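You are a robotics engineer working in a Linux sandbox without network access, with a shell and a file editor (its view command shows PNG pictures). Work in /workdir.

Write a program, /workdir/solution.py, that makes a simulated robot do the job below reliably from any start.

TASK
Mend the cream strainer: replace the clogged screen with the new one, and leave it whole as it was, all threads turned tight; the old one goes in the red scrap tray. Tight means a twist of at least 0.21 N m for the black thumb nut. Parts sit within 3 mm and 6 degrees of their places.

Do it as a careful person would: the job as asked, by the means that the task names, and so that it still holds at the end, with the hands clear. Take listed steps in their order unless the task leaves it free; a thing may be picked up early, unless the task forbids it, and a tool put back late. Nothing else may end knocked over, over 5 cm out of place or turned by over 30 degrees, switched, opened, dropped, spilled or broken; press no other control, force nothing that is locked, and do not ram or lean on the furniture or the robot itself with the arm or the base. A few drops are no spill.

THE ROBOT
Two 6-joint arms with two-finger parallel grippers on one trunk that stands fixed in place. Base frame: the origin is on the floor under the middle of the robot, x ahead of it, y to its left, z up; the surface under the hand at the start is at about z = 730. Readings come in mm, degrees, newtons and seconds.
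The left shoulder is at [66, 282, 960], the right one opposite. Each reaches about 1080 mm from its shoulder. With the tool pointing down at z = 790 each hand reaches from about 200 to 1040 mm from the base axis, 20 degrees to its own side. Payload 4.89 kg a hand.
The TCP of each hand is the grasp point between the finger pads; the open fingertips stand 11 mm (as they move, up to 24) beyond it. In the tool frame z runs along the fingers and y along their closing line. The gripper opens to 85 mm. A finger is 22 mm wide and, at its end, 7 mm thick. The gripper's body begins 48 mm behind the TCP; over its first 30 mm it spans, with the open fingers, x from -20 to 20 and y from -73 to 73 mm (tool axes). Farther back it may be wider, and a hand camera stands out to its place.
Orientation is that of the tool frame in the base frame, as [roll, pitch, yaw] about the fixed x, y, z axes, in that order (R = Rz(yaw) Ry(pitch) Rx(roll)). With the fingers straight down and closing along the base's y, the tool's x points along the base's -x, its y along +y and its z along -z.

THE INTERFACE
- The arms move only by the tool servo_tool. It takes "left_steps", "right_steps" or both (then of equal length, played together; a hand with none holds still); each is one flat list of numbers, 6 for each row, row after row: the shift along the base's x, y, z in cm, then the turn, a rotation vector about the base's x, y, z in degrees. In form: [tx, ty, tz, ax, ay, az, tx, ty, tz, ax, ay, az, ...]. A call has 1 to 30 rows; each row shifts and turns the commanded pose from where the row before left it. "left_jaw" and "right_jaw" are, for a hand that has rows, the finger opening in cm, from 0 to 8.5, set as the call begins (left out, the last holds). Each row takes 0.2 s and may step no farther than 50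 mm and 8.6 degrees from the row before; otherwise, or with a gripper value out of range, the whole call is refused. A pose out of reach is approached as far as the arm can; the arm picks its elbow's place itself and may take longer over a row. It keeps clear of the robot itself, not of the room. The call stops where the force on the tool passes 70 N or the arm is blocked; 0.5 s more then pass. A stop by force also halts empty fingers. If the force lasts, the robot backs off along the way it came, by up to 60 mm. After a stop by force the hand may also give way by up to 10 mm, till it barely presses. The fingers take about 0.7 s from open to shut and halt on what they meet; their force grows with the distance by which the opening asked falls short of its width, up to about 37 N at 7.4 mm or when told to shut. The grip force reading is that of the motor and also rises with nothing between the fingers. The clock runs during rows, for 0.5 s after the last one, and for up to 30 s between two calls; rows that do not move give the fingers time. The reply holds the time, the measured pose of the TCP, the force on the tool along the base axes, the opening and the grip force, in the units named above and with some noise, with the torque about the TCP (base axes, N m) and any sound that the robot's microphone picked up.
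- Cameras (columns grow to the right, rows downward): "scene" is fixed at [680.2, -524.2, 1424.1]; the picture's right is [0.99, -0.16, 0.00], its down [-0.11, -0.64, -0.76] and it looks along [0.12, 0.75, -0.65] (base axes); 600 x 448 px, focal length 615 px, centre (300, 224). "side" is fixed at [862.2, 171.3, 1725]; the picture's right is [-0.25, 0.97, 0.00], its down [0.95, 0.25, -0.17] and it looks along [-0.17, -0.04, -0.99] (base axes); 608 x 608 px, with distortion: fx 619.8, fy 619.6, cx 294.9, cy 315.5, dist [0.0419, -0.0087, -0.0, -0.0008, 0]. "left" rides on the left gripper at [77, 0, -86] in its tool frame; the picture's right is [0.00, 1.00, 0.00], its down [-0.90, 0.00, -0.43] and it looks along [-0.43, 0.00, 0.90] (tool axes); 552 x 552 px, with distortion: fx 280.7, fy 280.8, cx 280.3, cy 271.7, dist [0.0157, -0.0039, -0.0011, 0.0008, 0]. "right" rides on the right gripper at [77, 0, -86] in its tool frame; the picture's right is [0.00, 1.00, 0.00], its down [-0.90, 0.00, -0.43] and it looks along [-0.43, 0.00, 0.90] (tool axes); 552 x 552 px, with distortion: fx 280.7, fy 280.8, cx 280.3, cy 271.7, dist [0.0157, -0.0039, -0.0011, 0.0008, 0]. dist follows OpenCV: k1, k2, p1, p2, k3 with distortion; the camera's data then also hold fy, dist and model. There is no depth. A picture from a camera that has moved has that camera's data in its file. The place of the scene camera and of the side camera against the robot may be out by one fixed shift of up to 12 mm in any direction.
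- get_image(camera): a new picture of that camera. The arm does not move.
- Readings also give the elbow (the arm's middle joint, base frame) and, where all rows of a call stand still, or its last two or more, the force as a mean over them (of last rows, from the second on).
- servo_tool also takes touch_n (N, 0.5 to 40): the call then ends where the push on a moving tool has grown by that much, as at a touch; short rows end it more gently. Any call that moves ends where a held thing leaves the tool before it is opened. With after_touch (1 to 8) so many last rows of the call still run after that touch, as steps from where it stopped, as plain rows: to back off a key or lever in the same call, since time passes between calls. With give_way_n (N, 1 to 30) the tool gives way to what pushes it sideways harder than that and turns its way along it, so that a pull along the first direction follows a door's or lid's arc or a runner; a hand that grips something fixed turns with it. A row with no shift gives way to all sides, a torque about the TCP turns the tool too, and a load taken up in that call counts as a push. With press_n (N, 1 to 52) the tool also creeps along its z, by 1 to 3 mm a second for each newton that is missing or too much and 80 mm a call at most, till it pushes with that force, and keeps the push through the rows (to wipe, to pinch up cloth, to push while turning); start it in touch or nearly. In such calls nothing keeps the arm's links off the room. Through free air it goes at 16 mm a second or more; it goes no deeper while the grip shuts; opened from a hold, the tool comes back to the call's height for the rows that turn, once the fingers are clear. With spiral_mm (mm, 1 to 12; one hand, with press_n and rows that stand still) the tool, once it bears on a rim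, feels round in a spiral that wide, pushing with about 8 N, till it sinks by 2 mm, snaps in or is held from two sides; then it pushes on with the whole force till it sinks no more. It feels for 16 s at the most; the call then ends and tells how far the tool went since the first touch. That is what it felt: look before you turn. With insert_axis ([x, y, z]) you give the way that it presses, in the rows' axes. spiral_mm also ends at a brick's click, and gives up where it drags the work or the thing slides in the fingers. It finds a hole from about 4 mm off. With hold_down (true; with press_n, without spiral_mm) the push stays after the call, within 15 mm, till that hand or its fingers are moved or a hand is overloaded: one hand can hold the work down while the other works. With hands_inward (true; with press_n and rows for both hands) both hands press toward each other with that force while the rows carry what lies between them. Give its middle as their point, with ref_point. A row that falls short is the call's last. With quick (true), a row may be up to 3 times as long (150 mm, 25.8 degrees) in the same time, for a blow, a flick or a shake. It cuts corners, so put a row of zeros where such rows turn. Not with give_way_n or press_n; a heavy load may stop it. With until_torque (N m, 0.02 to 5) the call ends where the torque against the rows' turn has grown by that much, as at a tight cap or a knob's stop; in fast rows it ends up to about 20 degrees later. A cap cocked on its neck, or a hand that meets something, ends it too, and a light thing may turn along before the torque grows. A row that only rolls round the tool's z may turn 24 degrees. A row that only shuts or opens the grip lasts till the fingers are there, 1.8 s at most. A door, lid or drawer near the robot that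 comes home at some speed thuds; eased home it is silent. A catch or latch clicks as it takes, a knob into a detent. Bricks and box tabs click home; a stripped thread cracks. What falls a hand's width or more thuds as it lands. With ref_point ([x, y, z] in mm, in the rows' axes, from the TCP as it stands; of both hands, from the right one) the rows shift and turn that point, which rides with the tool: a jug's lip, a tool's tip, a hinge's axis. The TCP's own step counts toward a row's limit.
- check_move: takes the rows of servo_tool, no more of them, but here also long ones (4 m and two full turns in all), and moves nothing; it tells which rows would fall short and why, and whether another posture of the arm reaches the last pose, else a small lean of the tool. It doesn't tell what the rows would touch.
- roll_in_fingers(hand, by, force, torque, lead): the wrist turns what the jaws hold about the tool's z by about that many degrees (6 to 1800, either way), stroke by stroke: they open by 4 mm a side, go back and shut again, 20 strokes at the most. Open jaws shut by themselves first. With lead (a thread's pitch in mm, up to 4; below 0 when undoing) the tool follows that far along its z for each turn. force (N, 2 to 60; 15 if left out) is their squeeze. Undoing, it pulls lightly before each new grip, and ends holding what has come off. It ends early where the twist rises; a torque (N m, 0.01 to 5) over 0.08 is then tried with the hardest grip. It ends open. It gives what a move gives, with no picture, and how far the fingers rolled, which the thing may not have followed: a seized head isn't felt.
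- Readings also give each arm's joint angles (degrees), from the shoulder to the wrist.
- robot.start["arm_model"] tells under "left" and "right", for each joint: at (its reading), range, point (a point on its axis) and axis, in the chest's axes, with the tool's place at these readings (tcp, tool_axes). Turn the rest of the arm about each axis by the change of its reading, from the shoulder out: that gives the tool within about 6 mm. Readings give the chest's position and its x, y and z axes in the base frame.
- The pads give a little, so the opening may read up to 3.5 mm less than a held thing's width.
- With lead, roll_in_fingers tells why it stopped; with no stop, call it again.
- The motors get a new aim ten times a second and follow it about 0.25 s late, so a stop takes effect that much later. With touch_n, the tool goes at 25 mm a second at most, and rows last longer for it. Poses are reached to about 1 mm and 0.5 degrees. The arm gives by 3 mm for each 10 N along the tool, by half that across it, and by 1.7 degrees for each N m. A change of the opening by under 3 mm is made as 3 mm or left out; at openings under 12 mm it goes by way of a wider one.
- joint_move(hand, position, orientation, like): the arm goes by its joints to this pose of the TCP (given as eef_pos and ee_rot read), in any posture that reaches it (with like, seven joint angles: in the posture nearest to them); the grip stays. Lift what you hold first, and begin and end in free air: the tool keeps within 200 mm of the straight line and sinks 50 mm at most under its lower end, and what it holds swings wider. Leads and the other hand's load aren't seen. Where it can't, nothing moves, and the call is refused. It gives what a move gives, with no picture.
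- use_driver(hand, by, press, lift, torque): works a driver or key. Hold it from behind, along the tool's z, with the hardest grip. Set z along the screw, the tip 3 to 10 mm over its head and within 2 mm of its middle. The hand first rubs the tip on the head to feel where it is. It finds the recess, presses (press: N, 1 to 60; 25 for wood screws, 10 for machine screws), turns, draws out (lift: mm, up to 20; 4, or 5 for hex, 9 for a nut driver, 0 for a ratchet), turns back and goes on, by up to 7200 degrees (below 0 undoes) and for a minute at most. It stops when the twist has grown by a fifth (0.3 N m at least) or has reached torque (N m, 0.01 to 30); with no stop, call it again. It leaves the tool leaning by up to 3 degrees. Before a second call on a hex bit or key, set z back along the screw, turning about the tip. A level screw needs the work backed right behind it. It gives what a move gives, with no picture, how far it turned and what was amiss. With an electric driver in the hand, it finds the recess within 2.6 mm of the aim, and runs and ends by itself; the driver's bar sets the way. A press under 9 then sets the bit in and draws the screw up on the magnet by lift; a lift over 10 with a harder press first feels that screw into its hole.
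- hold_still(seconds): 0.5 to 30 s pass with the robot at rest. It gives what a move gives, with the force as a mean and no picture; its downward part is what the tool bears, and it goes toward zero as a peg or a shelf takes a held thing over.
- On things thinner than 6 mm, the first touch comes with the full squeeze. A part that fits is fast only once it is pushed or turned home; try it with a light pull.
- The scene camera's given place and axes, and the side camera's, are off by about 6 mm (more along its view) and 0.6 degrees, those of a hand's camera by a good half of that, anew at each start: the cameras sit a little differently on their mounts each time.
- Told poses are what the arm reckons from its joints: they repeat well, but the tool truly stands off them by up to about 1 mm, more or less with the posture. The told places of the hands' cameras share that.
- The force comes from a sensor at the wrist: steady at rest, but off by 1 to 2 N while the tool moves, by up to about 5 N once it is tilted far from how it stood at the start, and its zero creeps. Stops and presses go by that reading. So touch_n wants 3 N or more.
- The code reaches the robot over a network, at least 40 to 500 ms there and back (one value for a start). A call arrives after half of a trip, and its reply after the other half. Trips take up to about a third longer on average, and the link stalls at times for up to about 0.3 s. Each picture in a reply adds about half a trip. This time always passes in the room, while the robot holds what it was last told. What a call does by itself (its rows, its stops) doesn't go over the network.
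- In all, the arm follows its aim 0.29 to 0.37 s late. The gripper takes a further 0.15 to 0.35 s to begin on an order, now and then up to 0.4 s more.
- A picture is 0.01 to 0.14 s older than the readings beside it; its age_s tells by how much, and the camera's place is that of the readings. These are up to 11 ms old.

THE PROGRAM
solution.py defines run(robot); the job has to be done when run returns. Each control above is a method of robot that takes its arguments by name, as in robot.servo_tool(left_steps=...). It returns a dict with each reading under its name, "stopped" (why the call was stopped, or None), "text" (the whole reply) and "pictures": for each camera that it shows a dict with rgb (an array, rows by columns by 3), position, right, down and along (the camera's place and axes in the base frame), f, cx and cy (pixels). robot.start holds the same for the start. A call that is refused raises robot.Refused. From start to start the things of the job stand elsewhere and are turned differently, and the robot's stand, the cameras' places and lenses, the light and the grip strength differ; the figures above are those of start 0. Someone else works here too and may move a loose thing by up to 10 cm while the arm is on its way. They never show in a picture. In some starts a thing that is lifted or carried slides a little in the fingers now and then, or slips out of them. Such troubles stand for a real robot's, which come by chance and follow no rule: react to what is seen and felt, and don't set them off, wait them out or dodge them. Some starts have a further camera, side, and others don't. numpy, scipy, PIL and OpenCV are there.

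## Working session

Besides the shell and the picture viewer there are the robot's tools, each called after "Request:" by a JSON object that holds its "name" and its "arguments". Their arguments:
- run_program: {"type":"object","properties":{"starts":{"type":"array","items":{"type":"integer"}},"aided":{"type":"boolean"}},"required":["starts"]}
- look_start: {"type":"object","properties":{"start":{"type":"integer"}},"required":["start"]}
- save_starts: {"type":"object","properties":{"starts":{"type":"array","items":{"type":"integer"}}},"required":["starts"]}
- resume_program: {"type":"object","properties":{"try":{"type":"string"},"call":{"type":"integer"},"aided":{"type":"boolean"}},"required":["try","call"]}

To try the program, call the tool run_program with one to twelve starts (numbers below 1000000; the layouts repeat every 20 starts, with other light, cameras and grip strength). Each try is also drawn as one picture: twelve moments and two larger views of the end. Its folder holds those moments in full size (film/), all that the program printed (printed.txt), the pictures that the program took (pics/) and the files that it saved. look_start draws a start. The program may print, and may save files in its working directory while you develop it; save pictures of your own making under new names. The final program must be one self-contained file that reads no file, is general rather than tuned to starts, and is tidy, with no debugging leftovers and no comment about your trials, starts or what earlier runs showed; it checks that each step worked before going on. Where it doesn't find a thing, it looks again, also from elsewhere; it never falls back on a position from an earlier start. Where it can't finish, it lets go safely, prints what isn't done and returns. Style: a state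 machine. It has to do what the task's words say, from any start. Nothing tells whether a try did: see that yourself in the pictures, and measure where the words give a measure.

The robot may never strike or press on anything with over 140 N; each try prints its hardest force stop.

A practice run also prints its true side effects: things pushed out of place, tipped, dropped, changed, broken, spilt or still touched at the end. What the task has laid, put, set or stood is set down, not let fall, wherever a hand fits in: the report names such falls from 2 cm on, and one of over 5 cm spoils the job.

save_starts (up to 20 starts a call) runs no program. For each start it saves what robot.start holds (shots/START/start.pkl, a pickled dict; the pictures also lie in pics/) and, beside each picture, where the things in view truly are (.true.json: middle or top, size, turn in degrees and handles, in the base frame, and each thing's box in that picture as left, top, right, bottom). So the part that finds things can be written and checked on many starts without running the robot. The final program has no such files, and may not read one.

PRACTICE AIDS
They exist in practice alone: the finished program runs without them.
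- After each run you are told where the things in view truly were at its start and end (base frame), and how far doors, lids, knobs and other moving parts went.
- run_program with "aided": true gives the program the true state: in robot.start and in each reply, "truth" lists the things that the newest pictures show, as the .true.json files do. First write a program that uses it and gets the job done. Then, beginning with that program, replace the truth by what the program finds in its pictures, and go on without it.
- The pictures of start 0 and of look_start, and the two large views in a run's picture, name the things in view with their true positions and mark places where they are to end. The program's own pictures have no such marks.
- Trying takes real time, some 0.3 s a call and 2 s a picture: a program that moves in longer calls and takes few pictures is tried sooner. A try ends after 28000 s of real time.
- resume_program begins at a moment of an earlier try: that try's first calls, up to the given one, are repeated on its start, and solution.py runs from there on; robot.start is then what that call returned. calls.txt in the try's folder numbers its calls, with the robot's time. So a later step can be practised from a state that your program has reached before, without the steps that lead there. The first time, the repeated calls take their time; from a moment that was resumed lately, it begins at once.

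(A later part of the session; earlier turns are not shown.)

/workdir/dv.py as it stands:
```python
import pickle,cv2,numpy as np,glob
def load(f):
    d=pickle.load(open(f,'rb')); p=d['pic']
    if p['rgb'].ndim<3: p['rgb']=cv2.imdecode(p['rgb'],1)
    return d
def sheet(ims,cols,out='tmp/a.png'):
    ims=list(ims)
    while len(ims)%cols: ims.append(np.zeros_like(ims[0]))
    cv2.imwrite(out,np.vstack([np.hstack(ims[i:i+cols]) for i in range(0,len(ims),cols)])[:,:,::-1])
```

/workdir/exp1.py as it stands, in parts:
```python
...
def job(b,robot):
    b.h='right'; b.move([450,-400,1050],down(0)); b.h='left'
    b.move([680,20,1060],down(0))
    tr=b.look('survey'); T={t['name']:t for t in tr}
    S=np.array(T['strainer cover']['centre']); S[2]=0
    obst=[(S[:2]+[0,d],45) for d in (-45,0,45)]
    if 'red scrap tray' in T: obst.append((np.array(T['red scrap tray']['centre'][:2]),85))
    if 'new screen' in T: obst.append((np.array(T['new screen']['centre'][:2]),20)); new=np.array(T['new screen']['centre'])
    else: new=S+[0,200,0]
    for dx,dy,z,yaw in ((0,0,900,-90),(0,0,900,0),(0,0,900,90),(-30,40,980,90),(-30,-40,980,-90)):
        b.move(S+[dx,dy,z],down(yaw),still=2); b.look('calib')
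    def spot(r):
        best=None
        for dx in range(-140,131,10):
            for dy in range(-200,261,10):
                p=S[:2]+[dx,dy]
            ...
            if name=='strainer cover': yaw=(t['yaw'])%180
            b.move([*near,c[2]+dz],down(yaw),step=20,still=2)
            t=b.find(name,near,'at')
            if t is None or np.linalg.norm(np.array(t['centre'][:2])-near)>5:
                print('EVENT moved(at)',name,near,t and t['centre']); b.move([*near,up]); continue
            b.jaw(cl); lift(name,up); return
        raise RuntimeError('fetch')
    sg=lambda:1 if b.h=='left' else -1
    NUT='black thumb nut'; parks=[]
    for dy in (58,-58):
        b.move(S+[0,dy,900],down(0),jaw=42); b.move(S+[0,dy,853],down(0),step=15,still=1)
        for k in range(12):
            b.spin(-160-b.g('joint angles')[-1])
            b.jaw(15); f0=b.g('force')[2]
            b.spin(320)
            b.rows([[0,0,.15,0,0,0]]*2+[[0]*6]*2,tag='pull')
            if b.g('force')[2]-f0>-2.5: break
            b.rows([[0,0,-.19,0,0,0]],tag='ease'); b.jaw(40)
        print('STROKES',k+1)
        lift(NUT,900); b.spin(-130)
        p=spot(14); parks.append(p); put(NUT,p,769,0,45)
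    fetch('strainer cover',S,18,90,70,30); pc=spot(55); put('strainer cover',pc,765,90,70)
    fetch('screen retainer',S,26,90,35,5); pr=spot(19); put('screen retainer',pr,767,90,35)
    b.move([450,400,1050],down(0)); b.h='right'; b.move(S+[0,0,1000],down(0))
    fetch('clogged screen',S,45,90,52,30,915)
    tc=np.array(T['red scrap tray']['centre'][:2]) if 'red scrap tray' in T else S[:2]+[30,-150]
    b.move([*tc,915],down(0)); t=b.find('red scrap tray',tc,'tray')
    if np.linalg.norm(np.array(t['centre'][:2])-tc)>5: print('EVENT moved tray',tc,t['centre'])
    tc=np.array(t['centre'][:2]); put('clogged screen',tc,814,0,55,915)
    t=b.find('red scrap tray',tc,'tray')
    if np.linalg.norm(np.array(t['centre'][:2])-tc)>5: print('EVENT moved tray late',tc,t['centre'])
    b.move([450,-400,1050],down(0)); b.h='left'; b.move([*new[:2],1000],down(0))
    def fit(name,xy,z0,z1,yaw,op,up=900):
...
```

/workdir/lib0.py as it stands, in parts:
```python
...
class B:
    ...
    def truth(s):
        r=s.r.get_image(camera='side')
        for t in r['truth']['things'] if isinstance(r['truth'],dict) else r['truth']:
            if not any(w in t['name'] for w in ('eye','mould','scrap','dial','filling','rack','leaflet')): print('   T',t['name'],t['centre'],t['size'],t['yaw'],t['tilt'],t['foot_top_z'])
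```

View /workdir/tmp/a.png

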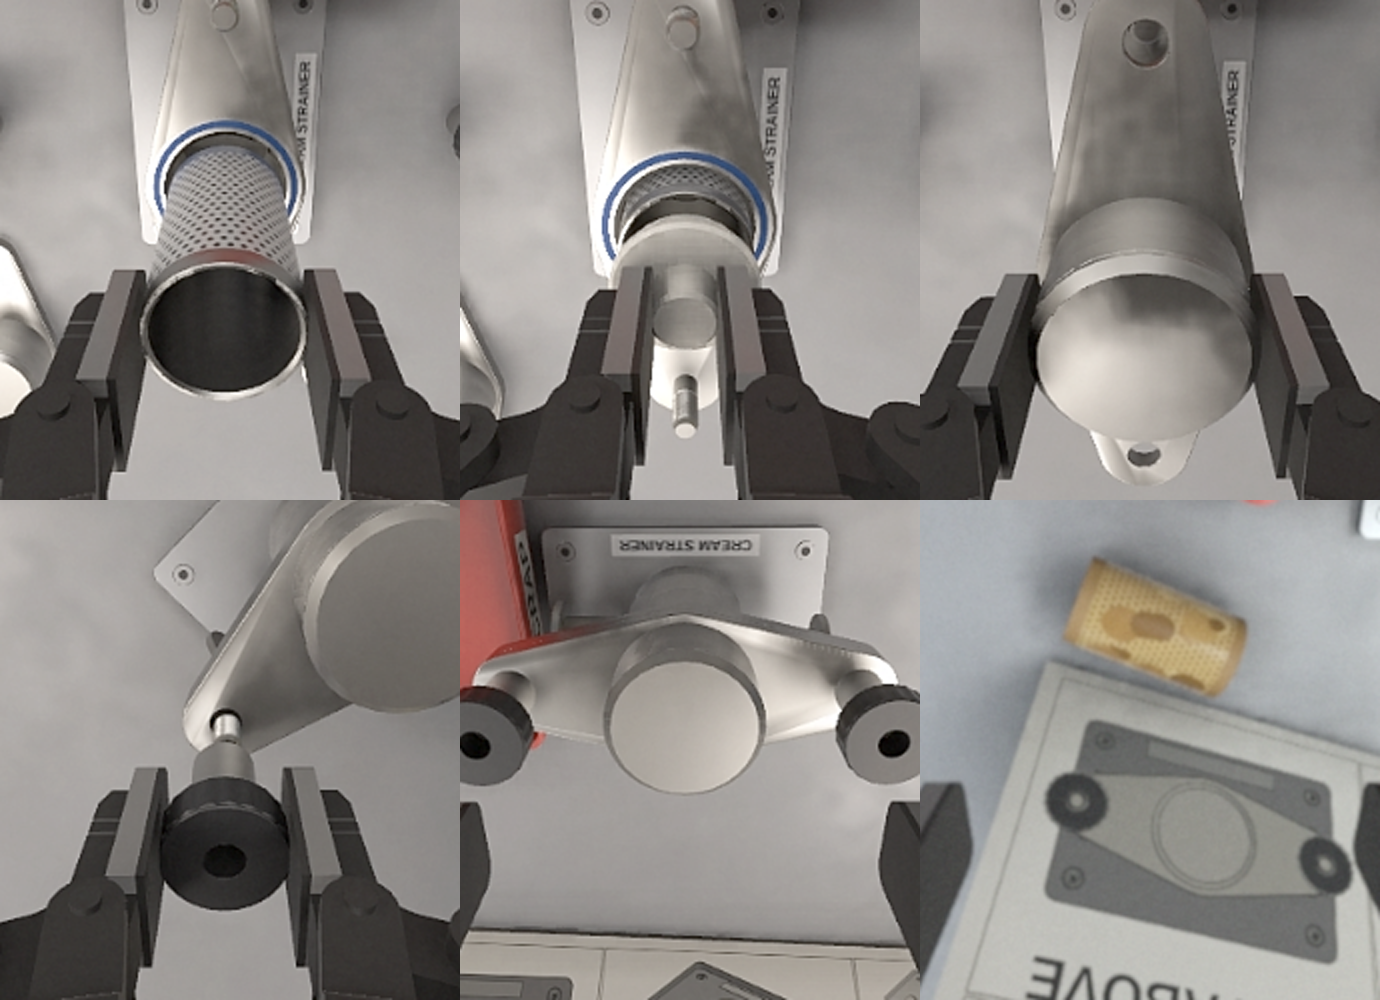

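```bash
cd /workdir; mkdir -p src; cat > src/10_geometry.py <<'EOF'

# ---------------------------------------------------------------- geometry

UP = np.array([0.0, 0.0, 1.0])


def unit(v):
    return v / np.linalg.norm(v, axis=-1, keepdims=True)


def rotation(vector):
    """The matrix of a rotation vector in degrees."""
    return cv2.Rodrigues(np.radians(np.asarray(vector, float)))[0]


def rotation_vector(matrix):
    return Rotation.from_matrix(matrix).as_rotvec(degrees=True)


def angle_between(a, b):
    return math.degrees(math.acos(np.clip(unit(a) @ unit(b), -1, 1)))


def wrap(angle, period=360):
    return (angle + period / 2) % period - period / 2


def heading(vector):
    return math.degrees(math.atan2(vector[1], vector[0]))


def pointing_down(yaw):
    """Tool axes with the fingers down; at yaw 0 the camera is on the robot's side."""
    return rotation(UP * yaw) @ np.diag([-1.0, 1.0, -1.0])


class Pose:
    """A rigid placement: axes R (as columns) and origin t in mm."""

    def __init__(self, R=None, t=(0, 0, 0)):
        self.R = np.eye(3) if R is None else R
        self.t = np.array(t, float)

    @classmethod
    def upright(cls, x, y, z, yaw=0):
        return cls(rotation(UP * yaw), (x, y, z))

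    def __mul__(self, other):
        return Pose(self.R @ other.R, self(other.t))

    def __call__(self, points):
        return np.asarray(points, float) @ self.R.T + self.t

    def inverse(self):
        return Pose(self.R.T, -self.R.T @ self.t)

    def shifted(self, by):
        return Pose(self.R, self.t + by)

    def at_height(self, z):
        return Pose(self.R, (self.t[0], self.t[1], z))

    def nudged(self, x, pivot=(0, 0, 0)):
        """Shifted by x[:3] and turned by x[3:] (outer axes) about its own point pivot."""
        turn, point = rotation(x[3:]), self(pivot)
        return Pose(turn @ self.R, point + x[:3] + turn @ (self.t - point))

    @property
    def axis(self):
        return self.R[:, 2]

    @property
    def yaw(self):
        return heading(self.R[:, 0])

    @property
    def tilt(self):
        return angle_between(self.axis, UP)


def circle(radius, x=0.0, y=0.0):
    angles = np.linspace(0, 2 * np.pi, int(np.clip(3 * radius, 16, 48)), endpoint=False)
    return np.c_[x + radius * np.cos(angles), y + radius * np.sin(angles)]


def hull(*outlines):
    points = np.vstack(outlines)
    return points[ConvexHull(points).vertices]


def slab(length, width, corner):
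    a, b = length / 2 - corner, width / 2 - corner
    return hull(*(circle(corner, i * a, j * b) for i in (-1, 1) for j in (-1, 1)))


def loop_samples(outline, z, spacing=3.0):
    """Points along a closed outline at height z, and the outline's direction at each."""
    closed = np.vstack([outline, outline[:1]])
    run = np.r_[0, np.cumsum(np.linalg.norm(np.diff(closed, axis=0), axis=1))]
    stations = np.linspace(0, run[-1], max(16, int(run[-1] / spacing)), endpoint=False)

    def at(s):
        return np.column_stack([np.interp(s % run[-1], run, c) for c in closed.T] + [np.full(len(s), z)])

    return at(stations), unit(at(stations + 1.5) - at(stations - 1.5))


class Solid:
    """A convex outline drawn out along z, with the tones of its wall and ends."""

    def __init__(self, outline, low, high, wall=None, ends=None, rims=(True, True)):
        self.outline, self.low, self.high = outline, low, high
        self.wall, self.ends, self.rims = wall, ends, rims
        sides = unit(np.roll(outline, -1, axis=0) - outline)
        outward = np.c_[sides[:, 1], -sides[:, 0], np.zeros(len(sides))]
        self.normals = np.vstack([outward, UP, -UP])
        self.offsets = np.r_[np.sum(outward[:, :2] * outline, axis=1), high, -low]
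        self.corners = np.vstack([np.c_[outline, np.full(len(outline), z)] for z in (low, high)])

    def moved(self, x=0.0, z=0.0):
        return Solid(self.outline + (x, 0), self.low + z, self.high + z, self.wall, self.ends, self.rims)

    def distance(self, points):
        return np.max(points @ self.normals.T - self.offsets, axis=-1)

    def hides(self, points, eye):
        slope = (eye - points) @ self.normals.T + 1e-9
        reach = (self.offsets - 0.25 - points @ self.normals.T) / slope
        enters = np.where(slope < 0, reach, 0).max(axis=1)
        return enters < np.where(slope > 0, reach, 1).min(axis=1)

    def flanks(self, eye):
        """Points on the two lines where the wall turns away from the eye."""
        facing = self.normals[:-2] @ eye > self.offsets[:-2]
        corners = self.outline[facing != np.roll(facing, 1)]
        heights = np.arange(self.low + 1.5, self.high - 1, 3.0)
        return np.array([(*c, z) for c in corners for z in heights]).reshape(-1, 3)

    def toned_spots(self):
        """(point, outward normal, tone) for spots spread over the faces that have a tone."""
        rim, along = loop_samples(self.outline, 0, 8.0)
        middle = rim.mean(axis=0)
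        spots = []
        if self.wall:
            count = max(1, round((self.high - self.low) / 14))
            for z in self.low + (np.arange(count) + 0.5) * (self.high - self.low) / count:
                spots += [(p + UP * z, np.cross(d, UP), self.wall) for p, d in zip(rim, along)]
        if self.ends:
            for z, normal in ((self.low, -UP), (self.high, UP)):
                spots += [(middle + 0.7 * (p - middle) + UP * z, normal, self.ends) for p in rim]
        return spots


class Shape:
    """Solids and flat marks (outline, z), with the origin in the middle of the foot."""

    def __init__(self, solids, marks=()):
        self.solids, self.marks = solids, marks
        loops = [(s.outline, z) for s in solids for z, drawn in zip((s.low, s.high), s.rims) if drawn]
        samples = [loop_samples(*loop) for loop in loops + list(marks)]
        self.points = np.vstack([s[0] for s in samples])
        self.directions = np.vstack([s[1] for s in samples])
        spots = [spot for s in solids for spot in s.toned_spots()]
        self.spots = np.array([s[0] for s in spots]).reshape(-1, 3)
        self.spot_normals = np.array([s[1] for s in spots]).reshape(-1, 3)
        self.spot_tones = np.array([TONES.index(s[2]) for s in spots], int)
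        self.corners = np.vstack([s.corners for s in solids])
        self.height = self.corners[:, 2].max()
        self.middle = UP * self.height / 2

    def distance(self, points):
        return np.min([s.distance(points) for s in self.solids], axis=0)

    def hides(self, points, eye):
        return np.any([s.hides(points, eye) for s in self.solids], axis=0)

    def edges(self, eye):
        """The edge points that an eye sees, and the edges' directions."""
        flanks = np.vstack([s.flanks(eye) for s in self.solids])
        points = np.vstack([self.points, flanks])
        directions = np.vstack([self.directions, np.tile(UP, (len(flanks), 1))])
        seen = ~self.hides(points, eye)
        return points[seen], directions[seen]

    def toned(self, eye):
        """The toned spots that an eye sees, and their tones."""
        facing = np.sum(unit(eye - self.spots) * self.spot_normals, axis=1) > 0.35
        seen = facing & ~self.hides(self.spots, eye)
        return self.spots[seen], self.spot_tones[seen]
EOF
cat > src/00_head.py <<'EOF'
"""Mend the cream strainer."""
import math

import cv2
import numpy as np
from scipy import ndimage
from scipy.spatial import ConvexHull
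from scipy.spatial.transform import Rotation

TONES = ("black", "white", "brown", "red", "grey")
EOF
cat > src/30_vision.py <<'EOF'

# ---------------------------------------------------------------- vision

def fingertip(opening):
    """How far the fingertips stand beyond the TCP."""
    return float(np.interp(opening, (0, 15, 28, 37, 48, 60, 72, 85), (24, 24.3, 23.6, 22.8, 21.3, 18.9, 15.6, 11)))


def box(x, y, z):
    return np.array([(i, j, k) for i in x for j in y for k in z], float)


def finger_blocks(opening):
    """Convex blocks (their corners, tool axes) that enclose the pads and their links."""
    tip, gap = fingertip(opening), opening / 2
    blocks = []
    for side in (-1, 1):
        blocks.append(box((-11, 11), (side * gap, side * (gap + 8)), (tip - 38, tip)))
        blocks.append(box((-8, 8), (side * (gap + 6), side * (gap + 16)), (tip - 38, tip - 7)))
        blocks.append(np.vstack([box((-20, 20), (side * (gap + 1), side * (gap + 32)), (tip - 37,)),
                                 box((-20, 20), (side * 3, side * (gap / 2 + 54)), (-60,))]))
    return blocks


def told_camera(picture):
    axes = np.column_stack([picture[key] for key in ("right", "down", "along")])
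    return Pose(Rotation.from_matrix(axes).as_matrix(), picture["position"])


class View:
    """An undistorted picture of a hand's camera, with the tool's pose as it was taken."""

    def __init__(self, picture, tool, mount, opening, table_colour=None):
        self.tool, self.mount = tool, mount
        self.focal = np.array([picture["f"], picture.get("fy", picture["f"])])
        self.centre = np.array([picture["cx"], picture["cy"]])
        matrix = np.array([[self.focal[0], 0, self.centre[0]], [0, self.focal[1], self.centre[1]], [0, 0, 1]])
        raw = np.asarray(picture["rgb"], np.float32)
        self.size = np.array(raw.shape[1::-1])
        maps = cv2.initUndistortRectifyMap(matrix, np.array(picture.get("dist", np.zeros(5)), float), None, matrix,
                                           tuple(int(n) for n in self.size), cv2.CV_32FC1)
        self.rgb = cv2.remap(raw, *maps, cv2.INTER_CUBIC, borderMode=cv2.BORDER_REPLICATE).clip(0, 255)
        self.open = np.zeros(raw.shape[:2], np.uint8)
        self.open[6:-6, 6:-6] = 1
        for block in finger_blocks(opening) + [box((-40, 40), (-45, 45), (-70, -48))]:
            self.blank(tool(block))
        if table_colour is None:
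            table_colour = np.median(self.rgb[self.size[1] // 4:][self.open[self.size[1] // 4:] > 0], axis=0)
        self.table_colour = table_colour
        self.shade = cv2.GaussianBlur(np.sqrt((self.rgb + 10) / (table_colour + 10)).astype(np.float32), (0, 0), 0.7)

    @property
    def camera(self):
        return self.tool * self.mount

    def pixels(self, points):
        """Where points given in the camera's axes fall in the picture."""
        return points[..., :2] / np.maximum(points[..., 2:], 1) * self.focal + self.centre - 0.5

    def project(self, points):
        return self.pixels(self.camera.inverse()(points))

    def blank(self, corners):
        """Disregard the part of the picture that a convex body covers."""
        outline = cv2.convexHull(self.project(corners).round().astype(np.int32))
        cv2.fillConvexPoly(self.open, outline, 0)
        cv2.polylines(self.open, [outline], True, 0, 3)

    def cells(self, pixels):
        """Rows and columns of pixels; those outside fall on the blanked border."""
        cells = np.clip(np.rint(pixels).astype(int), 0, self.size - 1)
        return cells[..., 1], cells[..., 0]

    def shows(self, pixels):
        return self.open[self.cells(pixels)] > 0

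    def sample(self, image, pixels):
        grid = pixels.astype(np.float32)
        return cv2.remap(image, grid[..., 0], grid[..., 1], cv2.INTER_CUBIC, borderMode=cv2.BORDER_REPLICATE)

    def edge_normals(self, seen_from, points, directions):
        """Pixels and unit normals of a shape's edges; seen_from is its pose in the camera's axes."""
        pixels = self.pixels(seen_from(points))
        along = unit(self.pixels(seen_from(points + directions)) - pixels + 1e-9)
        return pixels, np.c_[-along[:, 1], along[:, 0]]

    def nearest_edges(self, pixels, normals, span):
        """For each pixel the offset along its normal to the likeliest edge, and how distinct that is."""
        steps = np.arange(-span - 1, span + 1.01, 0.5)
        line = pixels[:, None] + steps[None, :, None] * normals[:, None]
        sideways = np.c_[normals[:, 1], -normals[:, 0]][:, None]
        profile = sum(self.sample(self.shade, line + k * sideways) for k in (-1, 0, 1)) / 3
        slope = np.sqrt(np.mean((profile[:, 2:] - profile[:, :-2]) ** 2, axis=2))
        before, here, after = slope[:, :-2], slope[:, 1:-1], slope[:, 2:]
        peaks = (here >= before) & (here > after) & (here > FAINTEST_EDGE)
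        merit = peaks * np.sqrt(here) * np.exp(-0.7 * (steps[2:-2] / span) ** 2)
        best = np.arange(len(pixels)), merit.argmax(axis=1)
        a, b, c = before[best], here[best], after[best]
        offsets = steps[2:-2][best[1]] + peaks[best] * 0.25 * (a - c) / np.minimum(a - 2 * b + c, -1e-9)
        return offsets, peaks[best] * np.minimum(b / CLEAR_EDGE, 1)


FAINTEST_EDGE, CLEAR_EDGE = 0.008, 0.03


def adjust(shape, views, seen_from, spread, spans=(4, 3, 2, 1.5, 1.5), start=None):
    """Lay a shape's edges on those of the pictures.

    seen_from(x, view) is the shape's pose in that view's camera axes for the unknowns x, which are
    expected to be zero give or take spread. Returns x and the share of the edges that were found.
    """
    spread = np.asarray(spread, float)
    x = np.zeros(len(spread)) if start is None else np.array(start, float)
    free = np.flatnonzero(spread)
    share = 0.0
    for span in spans:
        slopes, misses, strengths = [], [], []
        for view in views:
            pose = seen_from(x, view)
            points, directions = shape.edges(pose.inverse().t)
            pixels, normals = view.edge_normals(pose, points, directions)
            shown = view.shows(pixels)
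            if shown.sum() < 8:
                continue
            points, pixels, normals = points[shown], pixels[shown], normals[shown]
            miss, strength = view.nearest_edges(pixels, normals, span)
            moved = [view.pixels(seen_from(x + 0.01 * np.eye(len(x))[i], view)(points)) for i in free]
            slopes.append(np.column_stack([100 * np.sum((m - pixels) * normals, axis=1) for m in moved]))
            misses.append(miss)
            strengths.append(strength)
        if not slopes:
            return x, 0.0
        slope, miss, strength = np.vstack(slopes), np.concatenate(misses), np.concatenate(strengths)
        step = np.zeros(len(free))
        for _ in range(4):
            weight = strength / (1 + ((miss - slope @ step) / (span / 3)) ** 2) / (span / 2) ** 2
            normal = (slope.T * weight) @ slope + np.diag(spread[free] ** -2)
            step = np.linalg.solve(normal, (slope.T * weight) @ miss - x[free] / spread[free] ** 2)
        x[free] += step
        share = float(np.mean(np.sqrt(strength) * (np.abs(miss - slope @ step) < 0.9)))
    return x, share
EOF
cat > src/20_parts.py <<'EOF'

# ---------------------------------------------------------------- the parts

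STUD = 58.0            # the studs' distance from the strainer's axis
FLANGE_TOP = 78.0      # above the bench
FLANGE = hull(circle(27), circle(13, -STUD), circle(13, STUD))

NUT = Shape([Solid(circle(8), 0, 24, rims=(True, False)),
             Solid(circle(14), 24, 35, "black", "black"),
             Solid(circle(13), 35, 36, ends="black", rims=(False, True))], [(circle(4), 36)])
COVER = Shape([Solid(FLANGE, 0, 6), Solid(circle(24), 6, 32), Solid(circle(22), 32, 34, rims=(False, True))],
              [(circle(5, x), 6) for x in (-STUD, STUD)])
RETAINER = Shape([Solid(circle(16.5), 0, 8, "white", "white", (True, False)),
                  Solid(circle(18.5), 8, 12, ends="white"), Solid(circle(8), 12, 23, "white", "white")])
NEW_SCREEN = Shape([Solid(circle(18.5), 0, 70, "grey", "black")], [(circle(17), z) for z in (0, 70)])
OLD_SCREEN = Shape([Solid(circle(18.5), 0, 70, "brown")], [(circle(17), z) for z in (0, 70)])
TRAY = Shape([Solid(slab(130, 110, 10), 0, 30, "red", "red")])
BODY = Shape([Solid(slab(120, 90, 5), 0, 6), Solid(circle(25), 6, 70), Solid(FLANGE, 70, FLANGE_TOP)])
CLOSED = Shape(BODY.solids + [s.moved(z=FLANGE_TOP) for s in COVER.solids]
               + [s.moved(x, FLANGE_TOP + 6) for x in (-STUD, STUD) for s in NUT.solids],
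               [(circle(4, x), FLANGE_TOP + 42) for x in (-STUD, STUD)])
EOF
cat > build.sh <<'EOF'
#!/bin/bash
cd /workdir; cat src/*.py | python3 -c "
import sys,re
s=sys.stdin.read(); s=re.sub(r'\n+(# -{20,})',r'\n\n\n\1',s); open('sol.py','w').write(s)"
EOF
chmod +x build.sh; ./build.sh; cat >> dv.py <<'EOF'
import sol
from sol import *
def told_mount(d):
    tool=Pose(Rotation.from_euler('xyz',d['rot'],degrees=True).as_matrix(),d['pos'])
    return tool.inverse()*told_camera(d['pic'])
def avg_mount(ds):
    ms=[told_mount(d) for d in ds]
    return Pose(Rotation.from_matrix([m.R for m in ms]).mean().as_matrix(),np.median([m.t for m in ms],0))
def mkview(d,told,mount=None,col=None):
    return View(d['pic'],told_camera(d['pic'])*told.inverse(),mount or told,d['opening'],col)
def overlay(v,items,sc=3,crop=None,mask=True,size=None):
    im=(255*(v.rgb/255)**.75).astype('uint8')
    im=cv2.resize(im,None,fx=sc,fy=sc,interpolation=cv2.INTER_CUBIC)
    if mask:
        cs,_=cv2.findContours(cv2.resize(v.open,None,fx=sc,fy=sc,interpolation=cv2.INTER_NEAREST),cv2.RETR_LIST,cv2.CHAIN_APPROX_SIMPLE); cv2.drawContours(im,cs,-1,(0,120,255),1)
    for sh,p in items:
        P,_=sh.edges(p.inverse()(v.camera.t))
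        for u in (v.project(p(P))+.5)*sc-.5: cv2.circle(im,(int(round(u[0])),int(round(u[1]))),1 if sc>1.6 else 0,(0,255,0),-1)
    if size is not None:
        c=np.clip(v.project(items[0][1](items[0][0].middle)),size/2,552-size/2).astype(int); crop=(c[0]-size//2,c[1]-size//2,c[0]+size//2,c[1]+size//2)
    if crop: im=im[int(crop[1]*sc):int(crop[1]*sc)+int((crop[3]-crop[1])*sc),int(crop[0]*sc):int(crop[0]*sc)+int((crop[2]-crop[0])*sc)]
    return im
EOF
cat > t1.py <<'EOF'
from dv import *
ims=[]
for s in range(6):
    ds=[load(f) for f in sorted(glob.glob(f'runs/007_start{s}/v*calib.pkl'))]
    told=avg_mount(ds); 
    v0=mkview(load(f'runs/007_start{s}/v000_survey.pkl'),told)
    vs=[mkview(d,told,col=v0.table_colour) for d in ds]
    c=[t for t in ds[0]['truth'] if t['name']=='strainer cover'][0]['centre']
    S=Pose.upright(c[0],c[1],730,90)
    f=lambda x,v:(v.tool*v.mount.nudged(x[6:])).inverse()*S.nudged(x[:6])
    x,sh=adjust(CLOSED,vs,f,[5,5,0,0,0,2,3,3,3,.5,.5,.5],spans=(12,10,8,6,4,3,2,1.5,1.5))
    print(s,told.t.round(1),x.round(2),round(sh,2),v0.table_colour)
    if s in (3,):
        for v in vs: v.mount=told.nudged(x[6:])
        ims+=[overlay(vs[k],[(CLOSED,S.nudged(x[:6]))],2.5,(150,110,420,400)) for k in (1,2)]
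sheet(ims,2)
EOF
python3 t1.py
```

```text
0 [ 78.5   1.  -85.2] [ 0.05 -0.31  0.    0.    0.    0.47 -3.76 -2.91  2.01 -0.67  0.53 -0.37] 0.66 [161.02806 156.54279 153.84064]
1 [ 78.6   0.6 -85.3] [ 0.42 -0.42  0.    0.    0.    0.4   1.76 -1.93 -6.05 -0.52  0.07 -0.18] 0.64 [141.70618 141.36014 142.12122]
2 [ 78.6   0.7 -85.1] [ 0.47 -0.42  0.    0.    0.    0.06  1.78 -3.4  -4.01 -0.09  0.25  0.09] 0.61 [147.58247 146.3732  145.62695]
3 [ 78.6   0.8 -85.2] [-0.   -0.23  0.    0.    0.    0.58 -1.75 -1.7  -1.87 -0.6   0.34 -0.66] 0.66 [148.19978 142.04971 138.22319]
4 [ 78.4   0.6 -85.3] [ 0.05 -0.22  0.    0.    0.    0.46 -3.59 -1.15  0.89  0.12 -0.1  -0.39] 0.64 [147.01462 140.      131.06842]
5 [ 78.5   0.9 -85.2] [-0.1  -0.49  0.    0.    0.    0.18 -3.03 -0.78  1.18 -0.26 -0.07 -0.4 ] 0.64 [181.30312 171.88647 172.00894]
```

View /workdir/tmp/a.png

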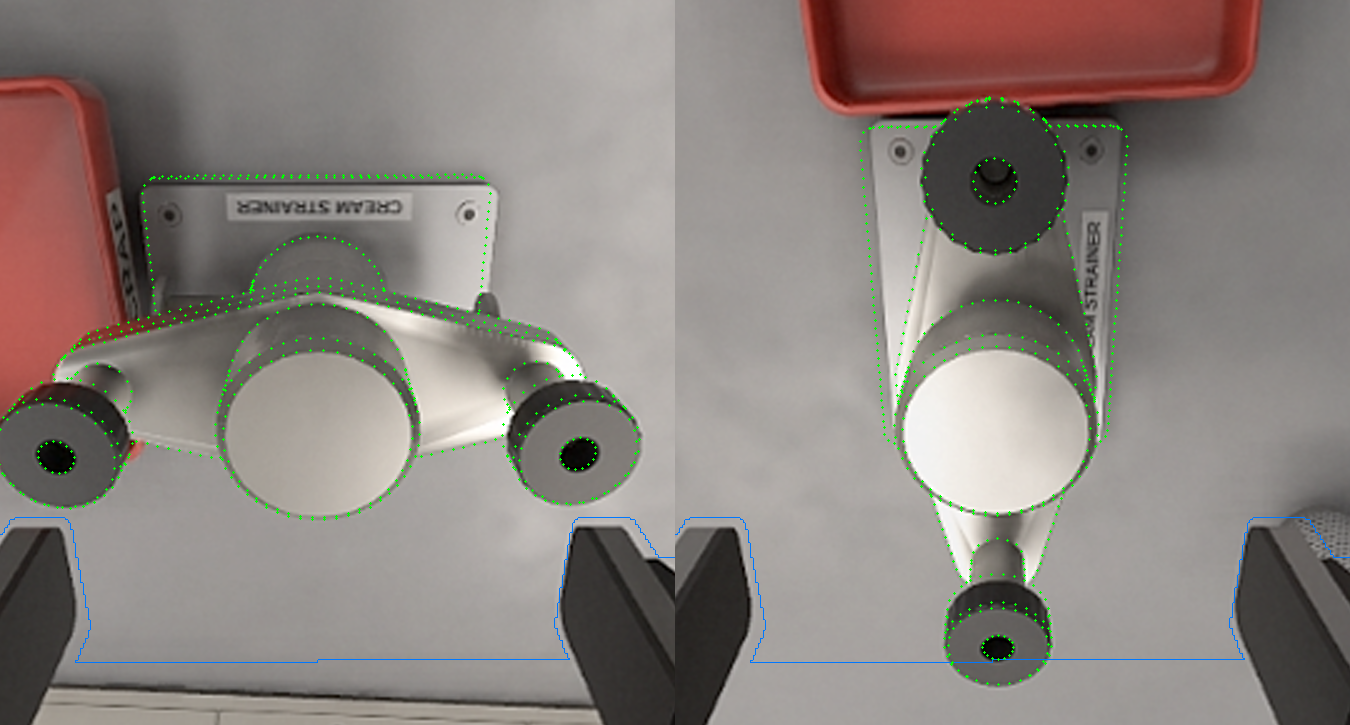

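```bash
cd /workdir; sed -i 's/box((-40, 40), (-45, 45), (-70, -48))/box((-21, 21), (-45, 45), (-62, -48))/' src/30_vision.py; sed -i 's/slab(120, 90, 5)/slab(124, 84, 5)/; s/circle(4), 36/circle(4.1), 36/' src/20_parts.py; ./build.sh; cat > t2.py <<'EOF'
from dv import *
import sys
NAME={'black thumb nut':NUT,'strainer cover':COVER,'screen retainer':RETAINER,'new screen':NEW_SCREEN,'clogged screen':OLD_SCREEN,'red scrap tray':TRAY}
def calib(run):
    ds=[load(f) for f in sorted(glob.glob(f'{run}/v*calib.pkl'))]
    told=avg_mount(ds); v0=mkview(load(f'{run}/v000_survey.pkl'),told)
    vs=[mkview(d,told,col=v0.table_colour) for d in ds]
    c=[t for t in ds[0]['truth'] if t['name']=='strainer cover'][0]['centre']
    S=Pose.upright(c[0],c[1],730,90)
    f=lambda x,v:(v.tool*v.mount.nudged(x[6:])).inverse()*S.nudged(x[:6])
    x,sh=adjust(CLOSED,vs,f,[5,5,0,0,0,2,3,3,3,.5,.5,.5],spans=(12,10,8,6,4,3,2,1.5,1.5))
    m=told.nudged(x[6:])
    for v in vs: v.mount=m
    return told,m,v0.table_colour,S.nudged(x[:6]),vs,x,sh
def loops(name,shape,obs,extra=()):
    L=[(s.outline,z,f's{i}') for i,s in enumerate(shape.solids) for z,d in zip((s.low,s.high),s.rims) if d]+[(o,z,'m') for o,z in list(shape.marks)+list(extra)]
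    for o,z,tag in L:
        P,T=loop_samples(o,z,1.5); N=np.cross(T,UP); A=[];b=[];w=[];Nx=[]
        for v,p in obs:
            sf=v.camera.inverse()*p; ok=~shape.hides(P,sf.inverse().t)
            u,n=v.edge_normals(sf,P,T); ok&=v.shows(u)
            if ok.sum()<3: continue
            m,s=v.nearest_edges(u[ok],n[ok],2.5)
            J=np.c_[np.sum((v.pixels(sf(P+.1*N))-u)*n,1),np.sum((v.pixels(sf(P+.1*UP))-u)*n,1)][ok]*10
            A.append(J);b.append(m);w.append(s);Nx.append(N[ok])
        if not A: continue
        A,b,w,Nx=np.vstack(A),np.concatenate(b),np.concatenate(w),np.vstack(Nx)
        def fit(k):
            x=np.zeros(2)
            for _ in range(10):
                ww=k*w/(1+((b-A@x)/.5)**2); x=np.linalg.solve((A.T*ww)@A+np.eye(2)*.5,(A.T*ww)@b)
            return x
        x=fit(1); r=np.ptp(o,axis=0)/2
        s=f'{name} {tag} z{z} half{r.round(1)} dr {x[0]:.2f} dz {x[1]:.2f} share {np.mean(np.sqrt(w)*(abs(b-A@x)<.9)):.2f}'
        if abs(r[0]-r[1])>2: s+=f' ends {fit(abs(Nx[:,0])>.9).round(1)} sides {fit(abs(Nx[:,1])>.9).round(1)}'
        print(s)
if __name__=='__main__':
    obs={k:[] for k in list(NAME)+['closed','open']}
    for s in range(6):
        run=f'runs/007_start{s}'; told,m,col,S,vs,x,sh=calib(run); print(x.round(2),round(sh,2))
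        obs['closed']+=[(v,S) for v in vs]
        if s not in (2,3): continue
        for f in sorted(glob.glob(run+'/v*.pkl')):
            d=load(f)
            if d['hand']!='left' or d['tag'] not in('above','at','held_lift','held_carry'): continue
            v=mkview(d,told,m,col)
            if not any(t['name']=='strainer cover' and abs(t['centre'][0]-S.t[0])+abs(t['centre'][1]-S.t[1])<20 for t in d['truth']): obs['open'].append((v,S))
            for t in d['truth']:
                if t['name'] in NAME and t['tilt']==0 and np.linalg.norm(np.array(t['centre'][:2])-d['pos'][:2])<(170 if 'tray' in t['name'] else 120) and t['foot_top_z'][0] in (730,752,808,814):
                    p=Pose.upright(*t['centre'][:2],t['foot_top_z'][0],t['yaw']); sh=NAME[t['name']]
                    if 'tray' in t['name']: p=Pose.upright(*t['centre'][:2],730,t['yaw'])
                    x,q=adjust(sh,[v],lambda x,v:v.camera.inverse()*p.nudged(x),[1,1,0,0,0,1],spans=(2,1.5,1.5))
                    if q>.4: obs[t['name']].append((v,p.nudged(x)))
    loops('closed',Shape(CLOSED.solids[:9],CLOSED.marks),obs['closed'])
    loops('open',BODY,obs['open'],[(circle(r),78) for r in (20,22,24)]+[(circle(3.3,58),98),(circle(4,58),78)])
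    for k in NAME: print(len(obs[k])); loops(k,NAME[k],obs[k])
EOF
python3 t2.py
```

```text
[ 0.08 -0.28  0.    0.    0.    0.05 -3.46 -1.63  2.3  -0.4   0.41  0.04] 0.77
[ 0.43 -0.43  0.    0.    0.   -0.1   2.18 -0.46 -5.73 -0.24 -0.09  0.32] 0.75
[ 0.48 -0.43  0.    0.    0.    0.14  1.82 -3.67 -3.97 -0.15  0.24  0.02] 0.71
[-0.05 -0.19  0.    0.    0.    0.06 -0.96 -0.14 -1.34 -0.28  0.07 -0.15] 0.77
[ 0.13 -0.23  0.    0.    0.    0.28 -3.87 -0.48  0.85  0.28 -0.01 -0.22] 0.74
[-0.07 -0.53  0.    0.    0.   -0.05 -3.16 -0.14  1.12 -0.12 -0.01 -0.18] 0.76
closed s0 z0 half[62. 42.] dr -0.24 dz 4.27 share 0.88 ends [-0.1  0.6] sides [-0.3  4.2]
closed s0 z6 half[62. 42.] dr -0.13 dz -0.71 share 0.88 ends [ 0.2 -1.1] sides [-0.2 -0.8]
closed s1 z6 half[25. 25.] dr 1.02 dz -0.91 share 0.80
closed s2 z70 half[71. 27.] dr -0.67 dz -2.61 share 0.65 ends [-0.2  0.3] sides [-0.9 -3.3]
closed s2 z78.0 half[71. 27.] dr -0.24 dz 5.02 share 0.70 ends [0.  0.2] sides [-0.3  4.9]
closed s3 z78.0 half[71. 27.] dr -0.24 dz 5.02 share 0.70 ends [0.  0.2] sides [-0.3  4.9]
closed s3 z84.0 half[71. 27.] dr -0.13 dz -0.08 share 0.73 ends [ 0.2 -1. ] sides [-0.1 -0.1]
closed s4 z84.0 half[24. 24.] dr 0.06 dz 0.03 share 0.85
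closed s4 z110.0 half[24. 24.] dr 0.06 dz -0.74 share 0.79
closed s5 z112.0 half[22. 22.] dr -0.39 dz -0.08 share 0.98
closed s6 z84.0 half[8. 8.] dr -0.13 dz 0.12 share 0.90
closed s7 z108.0 half[14. 14.] dr -0.39 dz 1.79 share 0.94
closed s7 z119.0 half[14. 14.] dr -0.22 dz 0.57 share 0.77
closed s8 z120.0 half[13. 13.] dr 0.56 dz 0.11 share 0.84
closed m z120.0 half[4. 4.] dr 0.23 dz 0.10 share 0.97
closed m z120.0 half[4. 4.] dr 0.19 dz 0.24 share 0.96
open s0 z0 half[62. 42.] dr -0.23 dz 0.32 share 0.77 ends [-0.1  2.4] sides [-0.8 -0.8]
open s0 z6 half[62. 42.] dr -0.20 dz -0.25 share 0.90 ends [-0.  -0.6] sides [-0.3 -0.2]
open s1 z6 half[25. 25.] dr 0.96 dz 1.62 share 0.82
open s2 z70 half[71. 27.] dr -0.27 dz 0.45 share 0.74 ends [-0.2  1.1] sides [-0.4 -0. ]
open s2 z78.0 half[71. 27.] dr -0.17 dz 0.06 share 0.77 ends [0.1 0.1] sides [-0.2  0.1]
open m z78 half[20. 20.] dr 0.47 dz 0.20 share 0.69
open m z78 half[22. 22.] dr 0.09 dz 0.57 share 0.76
open m z78 half[24. 24.] dr 0.15 dz 0.47 share 0.83
open m z98 half[3.3 3.3] dr -0.39 dz 0.40 share 0.75
open m z78 half[4. 4.] dr -0.23 dz 0.58 share 0.51
28
black thumb nut s0 z0 half[8. 8.] dr -0.01 dz -0.21 share 0.89
black thumb nut s1 z24 half[14. 14.] dr -0.28 dz 1.59 share 1.00
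black thumb nut s1 z35 half[14. 14.] dr -0.14 dz 0.09 share 0.79
black thumb nut s2 z36 half[13. 13.] dr 0.41 dz -0.11 share 0.86
black thumb nut m z36 half[4.1 4.1] dr 0.15 dz -0.17 share 1.00
17
strainer cover s0 z0 half[71. 27.] dr -0.06 dz 2.67 share 0.69 ends [-0.1  0.4] sides [-0.1  2.5]
strainer cover s0 z6 half[71. 27.] dr -0.01 dz -0.12 share 0.82 ends [ 0.1 -0.1] sides [-0.  -0.1]
strainer cover s1 z6 half[24. 24.] dr 0.08 dz 0.22 share 0.79
strainer cover s1 z32 half[24. 24.] dr 0.03 dz -0.20 share 0.81
strainer cover s2 z34 half[22. 22.] dr -0.44 dz 0.30 share 0.77
strainer cover m z6 half[5. 5.] dr -0.18 dz 0.13 share 0.70
strainer cover m z6 half[5. 5.] dr -0.03 dz 0.19 share 0.71
9
screen retainer s0 z0 half[16.5 16.5] dr -0.66 dz -0.23 share 0.43
screen retainer s1 z8 half[18.5 18.5] dr -0.20 dz -0.07 share 0.69
screen retainer s1 z12 half[18.5 18.5] dr -0.08 dz -0.97 share 0.66
screen retainer s2 z12 half[8. 8.] dr -0.05 dz -0.00 share 0.69
screen retainer s2 z23 half[8. 8.] dr -0.08 dz 0.18 share 0.55
6
new screen s0 z0 half[18.5 18.5] dr 0.05 dz -0.10 share 0.71
new screen s0 z70 half[18.5 18.5] dr -0.10 dz -0.24 share 0.55
new screen m z70 half[17. 17.] dr -0.12 dz -0.23 share 0.87
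4
clogged screen s0 z0 half[18.5 18.5] dr -0.29 dz -0.30 share 0.17
clogged screen s0 z70 half[18.5 18.5] dr 0.32 dz 0.58 share 0.77
clogged screen m z70 half[17. 17.] dr -0.16 dz -0.05 share 0.41
22
red scrap tray s0 z0 half[65.  54.9] dr -0.02 dz 0.42 share 0.62 ends [-2.  -2.4] sides [0.2 5.3]
red scrap tray s0 z30 half[65.  54.9] dr -0.05 dz -0.04 share 0.93 ends [-0.1  0. ] sides [-0. -0.]
```

```bash
cd /workdir; cat > src/20_parts.py <<'EOF'

# ---------------------------------------------------------------- the parts

STUD = 58.0            # the studs' distance from the strainer's axis
FLANGE_TOP = 78.0      # heights are above the bench
STUD_TOP = 98.0
SCREEN_SEAT = 22.0
FLANGE = hull(circle(27), circle(13, -STUD), circle(13, STUD))

NUT = Shape([Solid(circle(8), 0, 25.5, rims=(True, False)), Solid(circle(13.7), 25.5, 36, "black", "black")],
            [(circle(4.25), 36)])
COVER = Shape([Solid(FLANGE, 0, 6), Solid(circle(24), 6, 31.6), Solid(circle(21.6), 31.6, 34, rims=(False, True))],
              [(circle(4.9, x), 6) for x in (-STUD, STUD)])
RETAINER = Shape([Solid(circle(16), 0, 8, rims=(True, False)),
                  Solid(circle(18.4), 8, 11, ends="white"), Solid(circle(8), 11, 23, ends="white")])
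NEW_SCREEN = Shape([Solid(circle(18.5), 0, 70, "grey", "black")], [(circle(16.85), z) for z in (0, 70)])
OLD_SCREEN = Shape([Solid(circle(18.6), 0, 70, "brown", "brown")], [(circle(16.85), z) for z in (0, 70)])
TRAY = Shape([Solid(slab(130, 110, 10), 0, 30, "red", "red")])
BODY = Shape([Solid(slab(123.6, 83.6, 5), 0, 5, rims=(False, True)), Solid(circle(26), 5, 70, rims=(True, False)),
              Solid(FLANGE, 70, FLANGE_TOP)]
             + [Solid(circle(3.8, x), FLANGE_TOP, STUD_TOP, rims=(True, False)) for x in (-STUD, STUD)],
             [(circle(r), FLANGE_TOP) for r in (22.1, 24.1)])
CLOSED = Shape(BODY.solids[:2] + [Solid(FLANGE, 70, FLANGE_TOP + 6)] + [s.moved(z=FLANGE_TOP) for s in COVER.solids[1:]]
               + [s.moved(x, FLANGE_TOP + 6) for x in (-STUD, STUD) for s in NUT.solids],
               [(circle(4.25, x), FLANGE_TOP + 42) for x in (-STUD, STUD)])
EOF
./build.sh; cat > t3.py <<'EOF'
from dv import *
from t2 import *
acc={}
for s in range(6):
    run=f'runs/007_start{s}'; told,m,col,S,vs,x,sh=calib(run); print(x.round(2),round(sh,2))
    cols=[]
    for f in sorted(glob.glob(run+'/v*.pkl')):
        d=load(f)
        if d['hand']!='left': continue
        v=mkview(d,told,m,col); own=mkview(d,told,m); cols.append(int(own.table_colour[1]))
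        rel=cv2.GaussianBlur(v.rgb,(0,0),1.2)/col
        for t in d['truth']:
            if t['name'] in NAME and t['tilt']==0 and t['foot_top_z'][0] in (730,752,808,814):
                sh=NAME[t['name']]; p=Pose.upright(*t['centre'][:2],t['foot_top_z'][0],t['yaw'])
                if np.linalg.norm(p.t[:2]-d['pos'][:2])>150: continue
                P,T=sh.toned(p.inverse()(v.camera.t))
                if not len(P): continue
                u=v.project(p(P)); ok=v.shows(u)&~BODY.hides(S.inverse()(p(P)),S.inverse()(v.camera.t))
                for k in set(T[ok]): acc.setdefault((t['name'],TONES[k],s),[]).append(rel[v.cells(u[ok&(T==k)])])
    print(s,cols[::3])
for k in sorted(acc):
    c=np.vstack(acc[k])+.02; q=lambda a:np.percentile(a,[10,50,90]).round(2)
    print(k,'lum',q(c.mean(1)),'r/g',q(c[:,0]/c[:,1]),'g/b',q(c[:,1]/c[:,2]))
EOF
python3 t3.py; python3 -c "
from dv import *
ims=[]
for i in range(20):
    s=pickle.load(open(f'shots/{i}/start.pkl','rb')); ims.append(cv2.resize(s['pictures']['left']['rgb'][60:400],None,fx=.5,fy=.5,interpolation=cv2.INTER_AREA))
sheet(ims,5)"
```

```text
[ 0.07 -0.22  0.    0.    0.    0.07 -3.48 -1.55  2.73 -0.35  0.37 -0.01] 0.88
0 [155, 148, 130, 152]
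[ 0.42 -0.32  0.    0.    0.    0.05  2.03 -0.42 -5.24 -0.17 -0.1   0.18] 0.88
1 [140, 122, 120, 111, 134]
[ 0.41 -0.39  0.    0.    0.    0.29  1.5  -3.69 -3.64 -0.14  0.29 -0.05] 0.84
2 [149, 140, 127, 96, 133, 128, 141, 113, 138]
[-0.03 -0.1   0.    0.    0.    0.19 -1.1  -0.1  -0.94 -0.23  0.05 -0.25] 0.89
3 [142, 120, 124, 100, 132, 119, 140, 110, 120, 109, 114, 146, 140, 107, 101, 111, 110, 122, 139, 112, 107]
[ 0.1  -0.19  0.    0.    0.    0.3  -4.09 -0.45  1.33  0.31 -0.01 -0.26] 0.85
4 [141, 144, 151, 131]
[-0.13 -0.56  0.    0.    0.   -0.18 -3.38  0.12  1.51 -0.07  0.01 -0.06] 0.89
5 [172, 173, 155, 177]
('black thumb nut', 'black', 0) lum [0.26 0.5  0.67] r/g [0.99 1.   1.01] g/b [0.99 1.01 1.02]
('black thumb nut', 'black', 1) lum [0.26 0.45 0.68] r/g [0.97 0.98 0.99] g/b [0.98 0.99 1.  ]
('black thumb nut', 'black', 2) lum [0.23 0.33 0.53] r/g [0.95 0.97 0.99] g/b [0.96 0.99 1.02]
('black thumb nut', 'black', 3) lum [0.22 0.36 0.68] r/g [0.99 1.   1.01] g/b [0.98 1.   1.02]
('black thumb nut', 'black', 4) lum [0.29 0.52 0.72] r/g [0.99 1.   1.01] g/b [0.99 1.   1.02]
('black thumb nut', 'black', 5) lum [0.28 0.5  0.7 ] r/g [0.99 1.   1.  ] g/b [0.98 1.   1.  ]
('clogged screen', 'brown', 2) lum [0.12 0.89 1.43] r/g [0.98 0.99 1.32] g/b [1.03 1.04 1.59]
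('clogged screen', 'brown', 3) lum [0.11 0.89 1.54] r/g [1.   1.01 1.4 ] g/b [1.04 1.04 1.74]
('new screen', 'black', 0) lum [0.14 0.2  0.27] r/g [1.01 1.03 1.04] g/b [1.05 1.08 1.11]
('new screen', 'black', 1) lum [0.11 0.19 0.24] r/g [0.98 0.99 1.  ] g/b [1.01 1.03 1.07]
('new screen', 'black', 2) lum [0.11 0.19 0.27] r/g [0.96 0.99 1.03] g/b [1.01 1.05 1.1 ]
('new screen', 'black', 3) lum [0.12 0.51 1.08] r/g [1.   1.02 1.06] g/b [1.02 1.04 1.11]
('new screen', 'black', 4) lum [0.12 0.18 0.24] r/g [1.01 1.04 1.07] g/b [1.08 1.12 1.17]
('new screen', 'black', 5) lum [0.09 0.21 0.31] r/g [1.01 1.02 1.07] g/b [1.02 1.03 1.06]
('new screen', 'grey', 0) lum [0.49 0.64 0.89] r/g [0.99 1.   1.01] g/b [1.01 1.01 1.02]
('new screen', 'grey', 1) lum [0.52 0.68 0.85] r/g [0.97 0.98 0.98] g/b [0.99 1.   1.  ]
('new screen', 'grey', 2) lum [0.36 0.6  0.82] r/g [0.97 0.98 0.99] g/b [0.97 1.   1.02]
('new screen', 'grey', 3) lum [0.41 0.61 0.83] r/g [0.99 1.   1.02] g/b [0.99 1.   1.04]
('new screen', 'grey', 4) lum [0.51 0.65 0.8 ] r/g [0.99 0.99 1.  ] g/b [0.99 1.   1.  ]
('new screen', 'grey', 5) lum [0.56 0.73 0.92] r/g [0.99 0.99 1.  ] g/b [1. 1. 1.]
('red scrap tray', 'red', 0) lum [0.34 0.53 0.78] r/g [1.7  2.36 3.77] g/b [1.04 1.1  1.25]
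('red scrap tray', 'red', 1) lum [0.32 0.51 0.72] r/g [1.94 2.47 3.64] g/b [1.04 1.09 1.22]
('red scrap tray', 'red', 2) lum [0.32 0.45 0.59] r/g [2.01 2.6  3.19] g/b [1.03 1.1  1.19]
('red scrap tray', 'red', 3) lum [0.34 0.46 0.54] r/g [2.3  2.62 3.01] g/b [1.09 1.12 1.18]
('red scrap tray', 'red', 4) lum [0.31 0.61 0.75] r/g [1.75 2.16 3.81] g/b [1.05 1.07 1.31]
('screen retainer', 'white', 2) lum [0.56 0.94 1.46] r/g [0.98 0.98 0.99] g/b [1.03 1.04 1.05]
('screen retainer', 'white', 3) lum [0.53 0.85 1.6 ] r/g [0.99 1.01 1.02] g/b [1.02 1.04 1.05]
```

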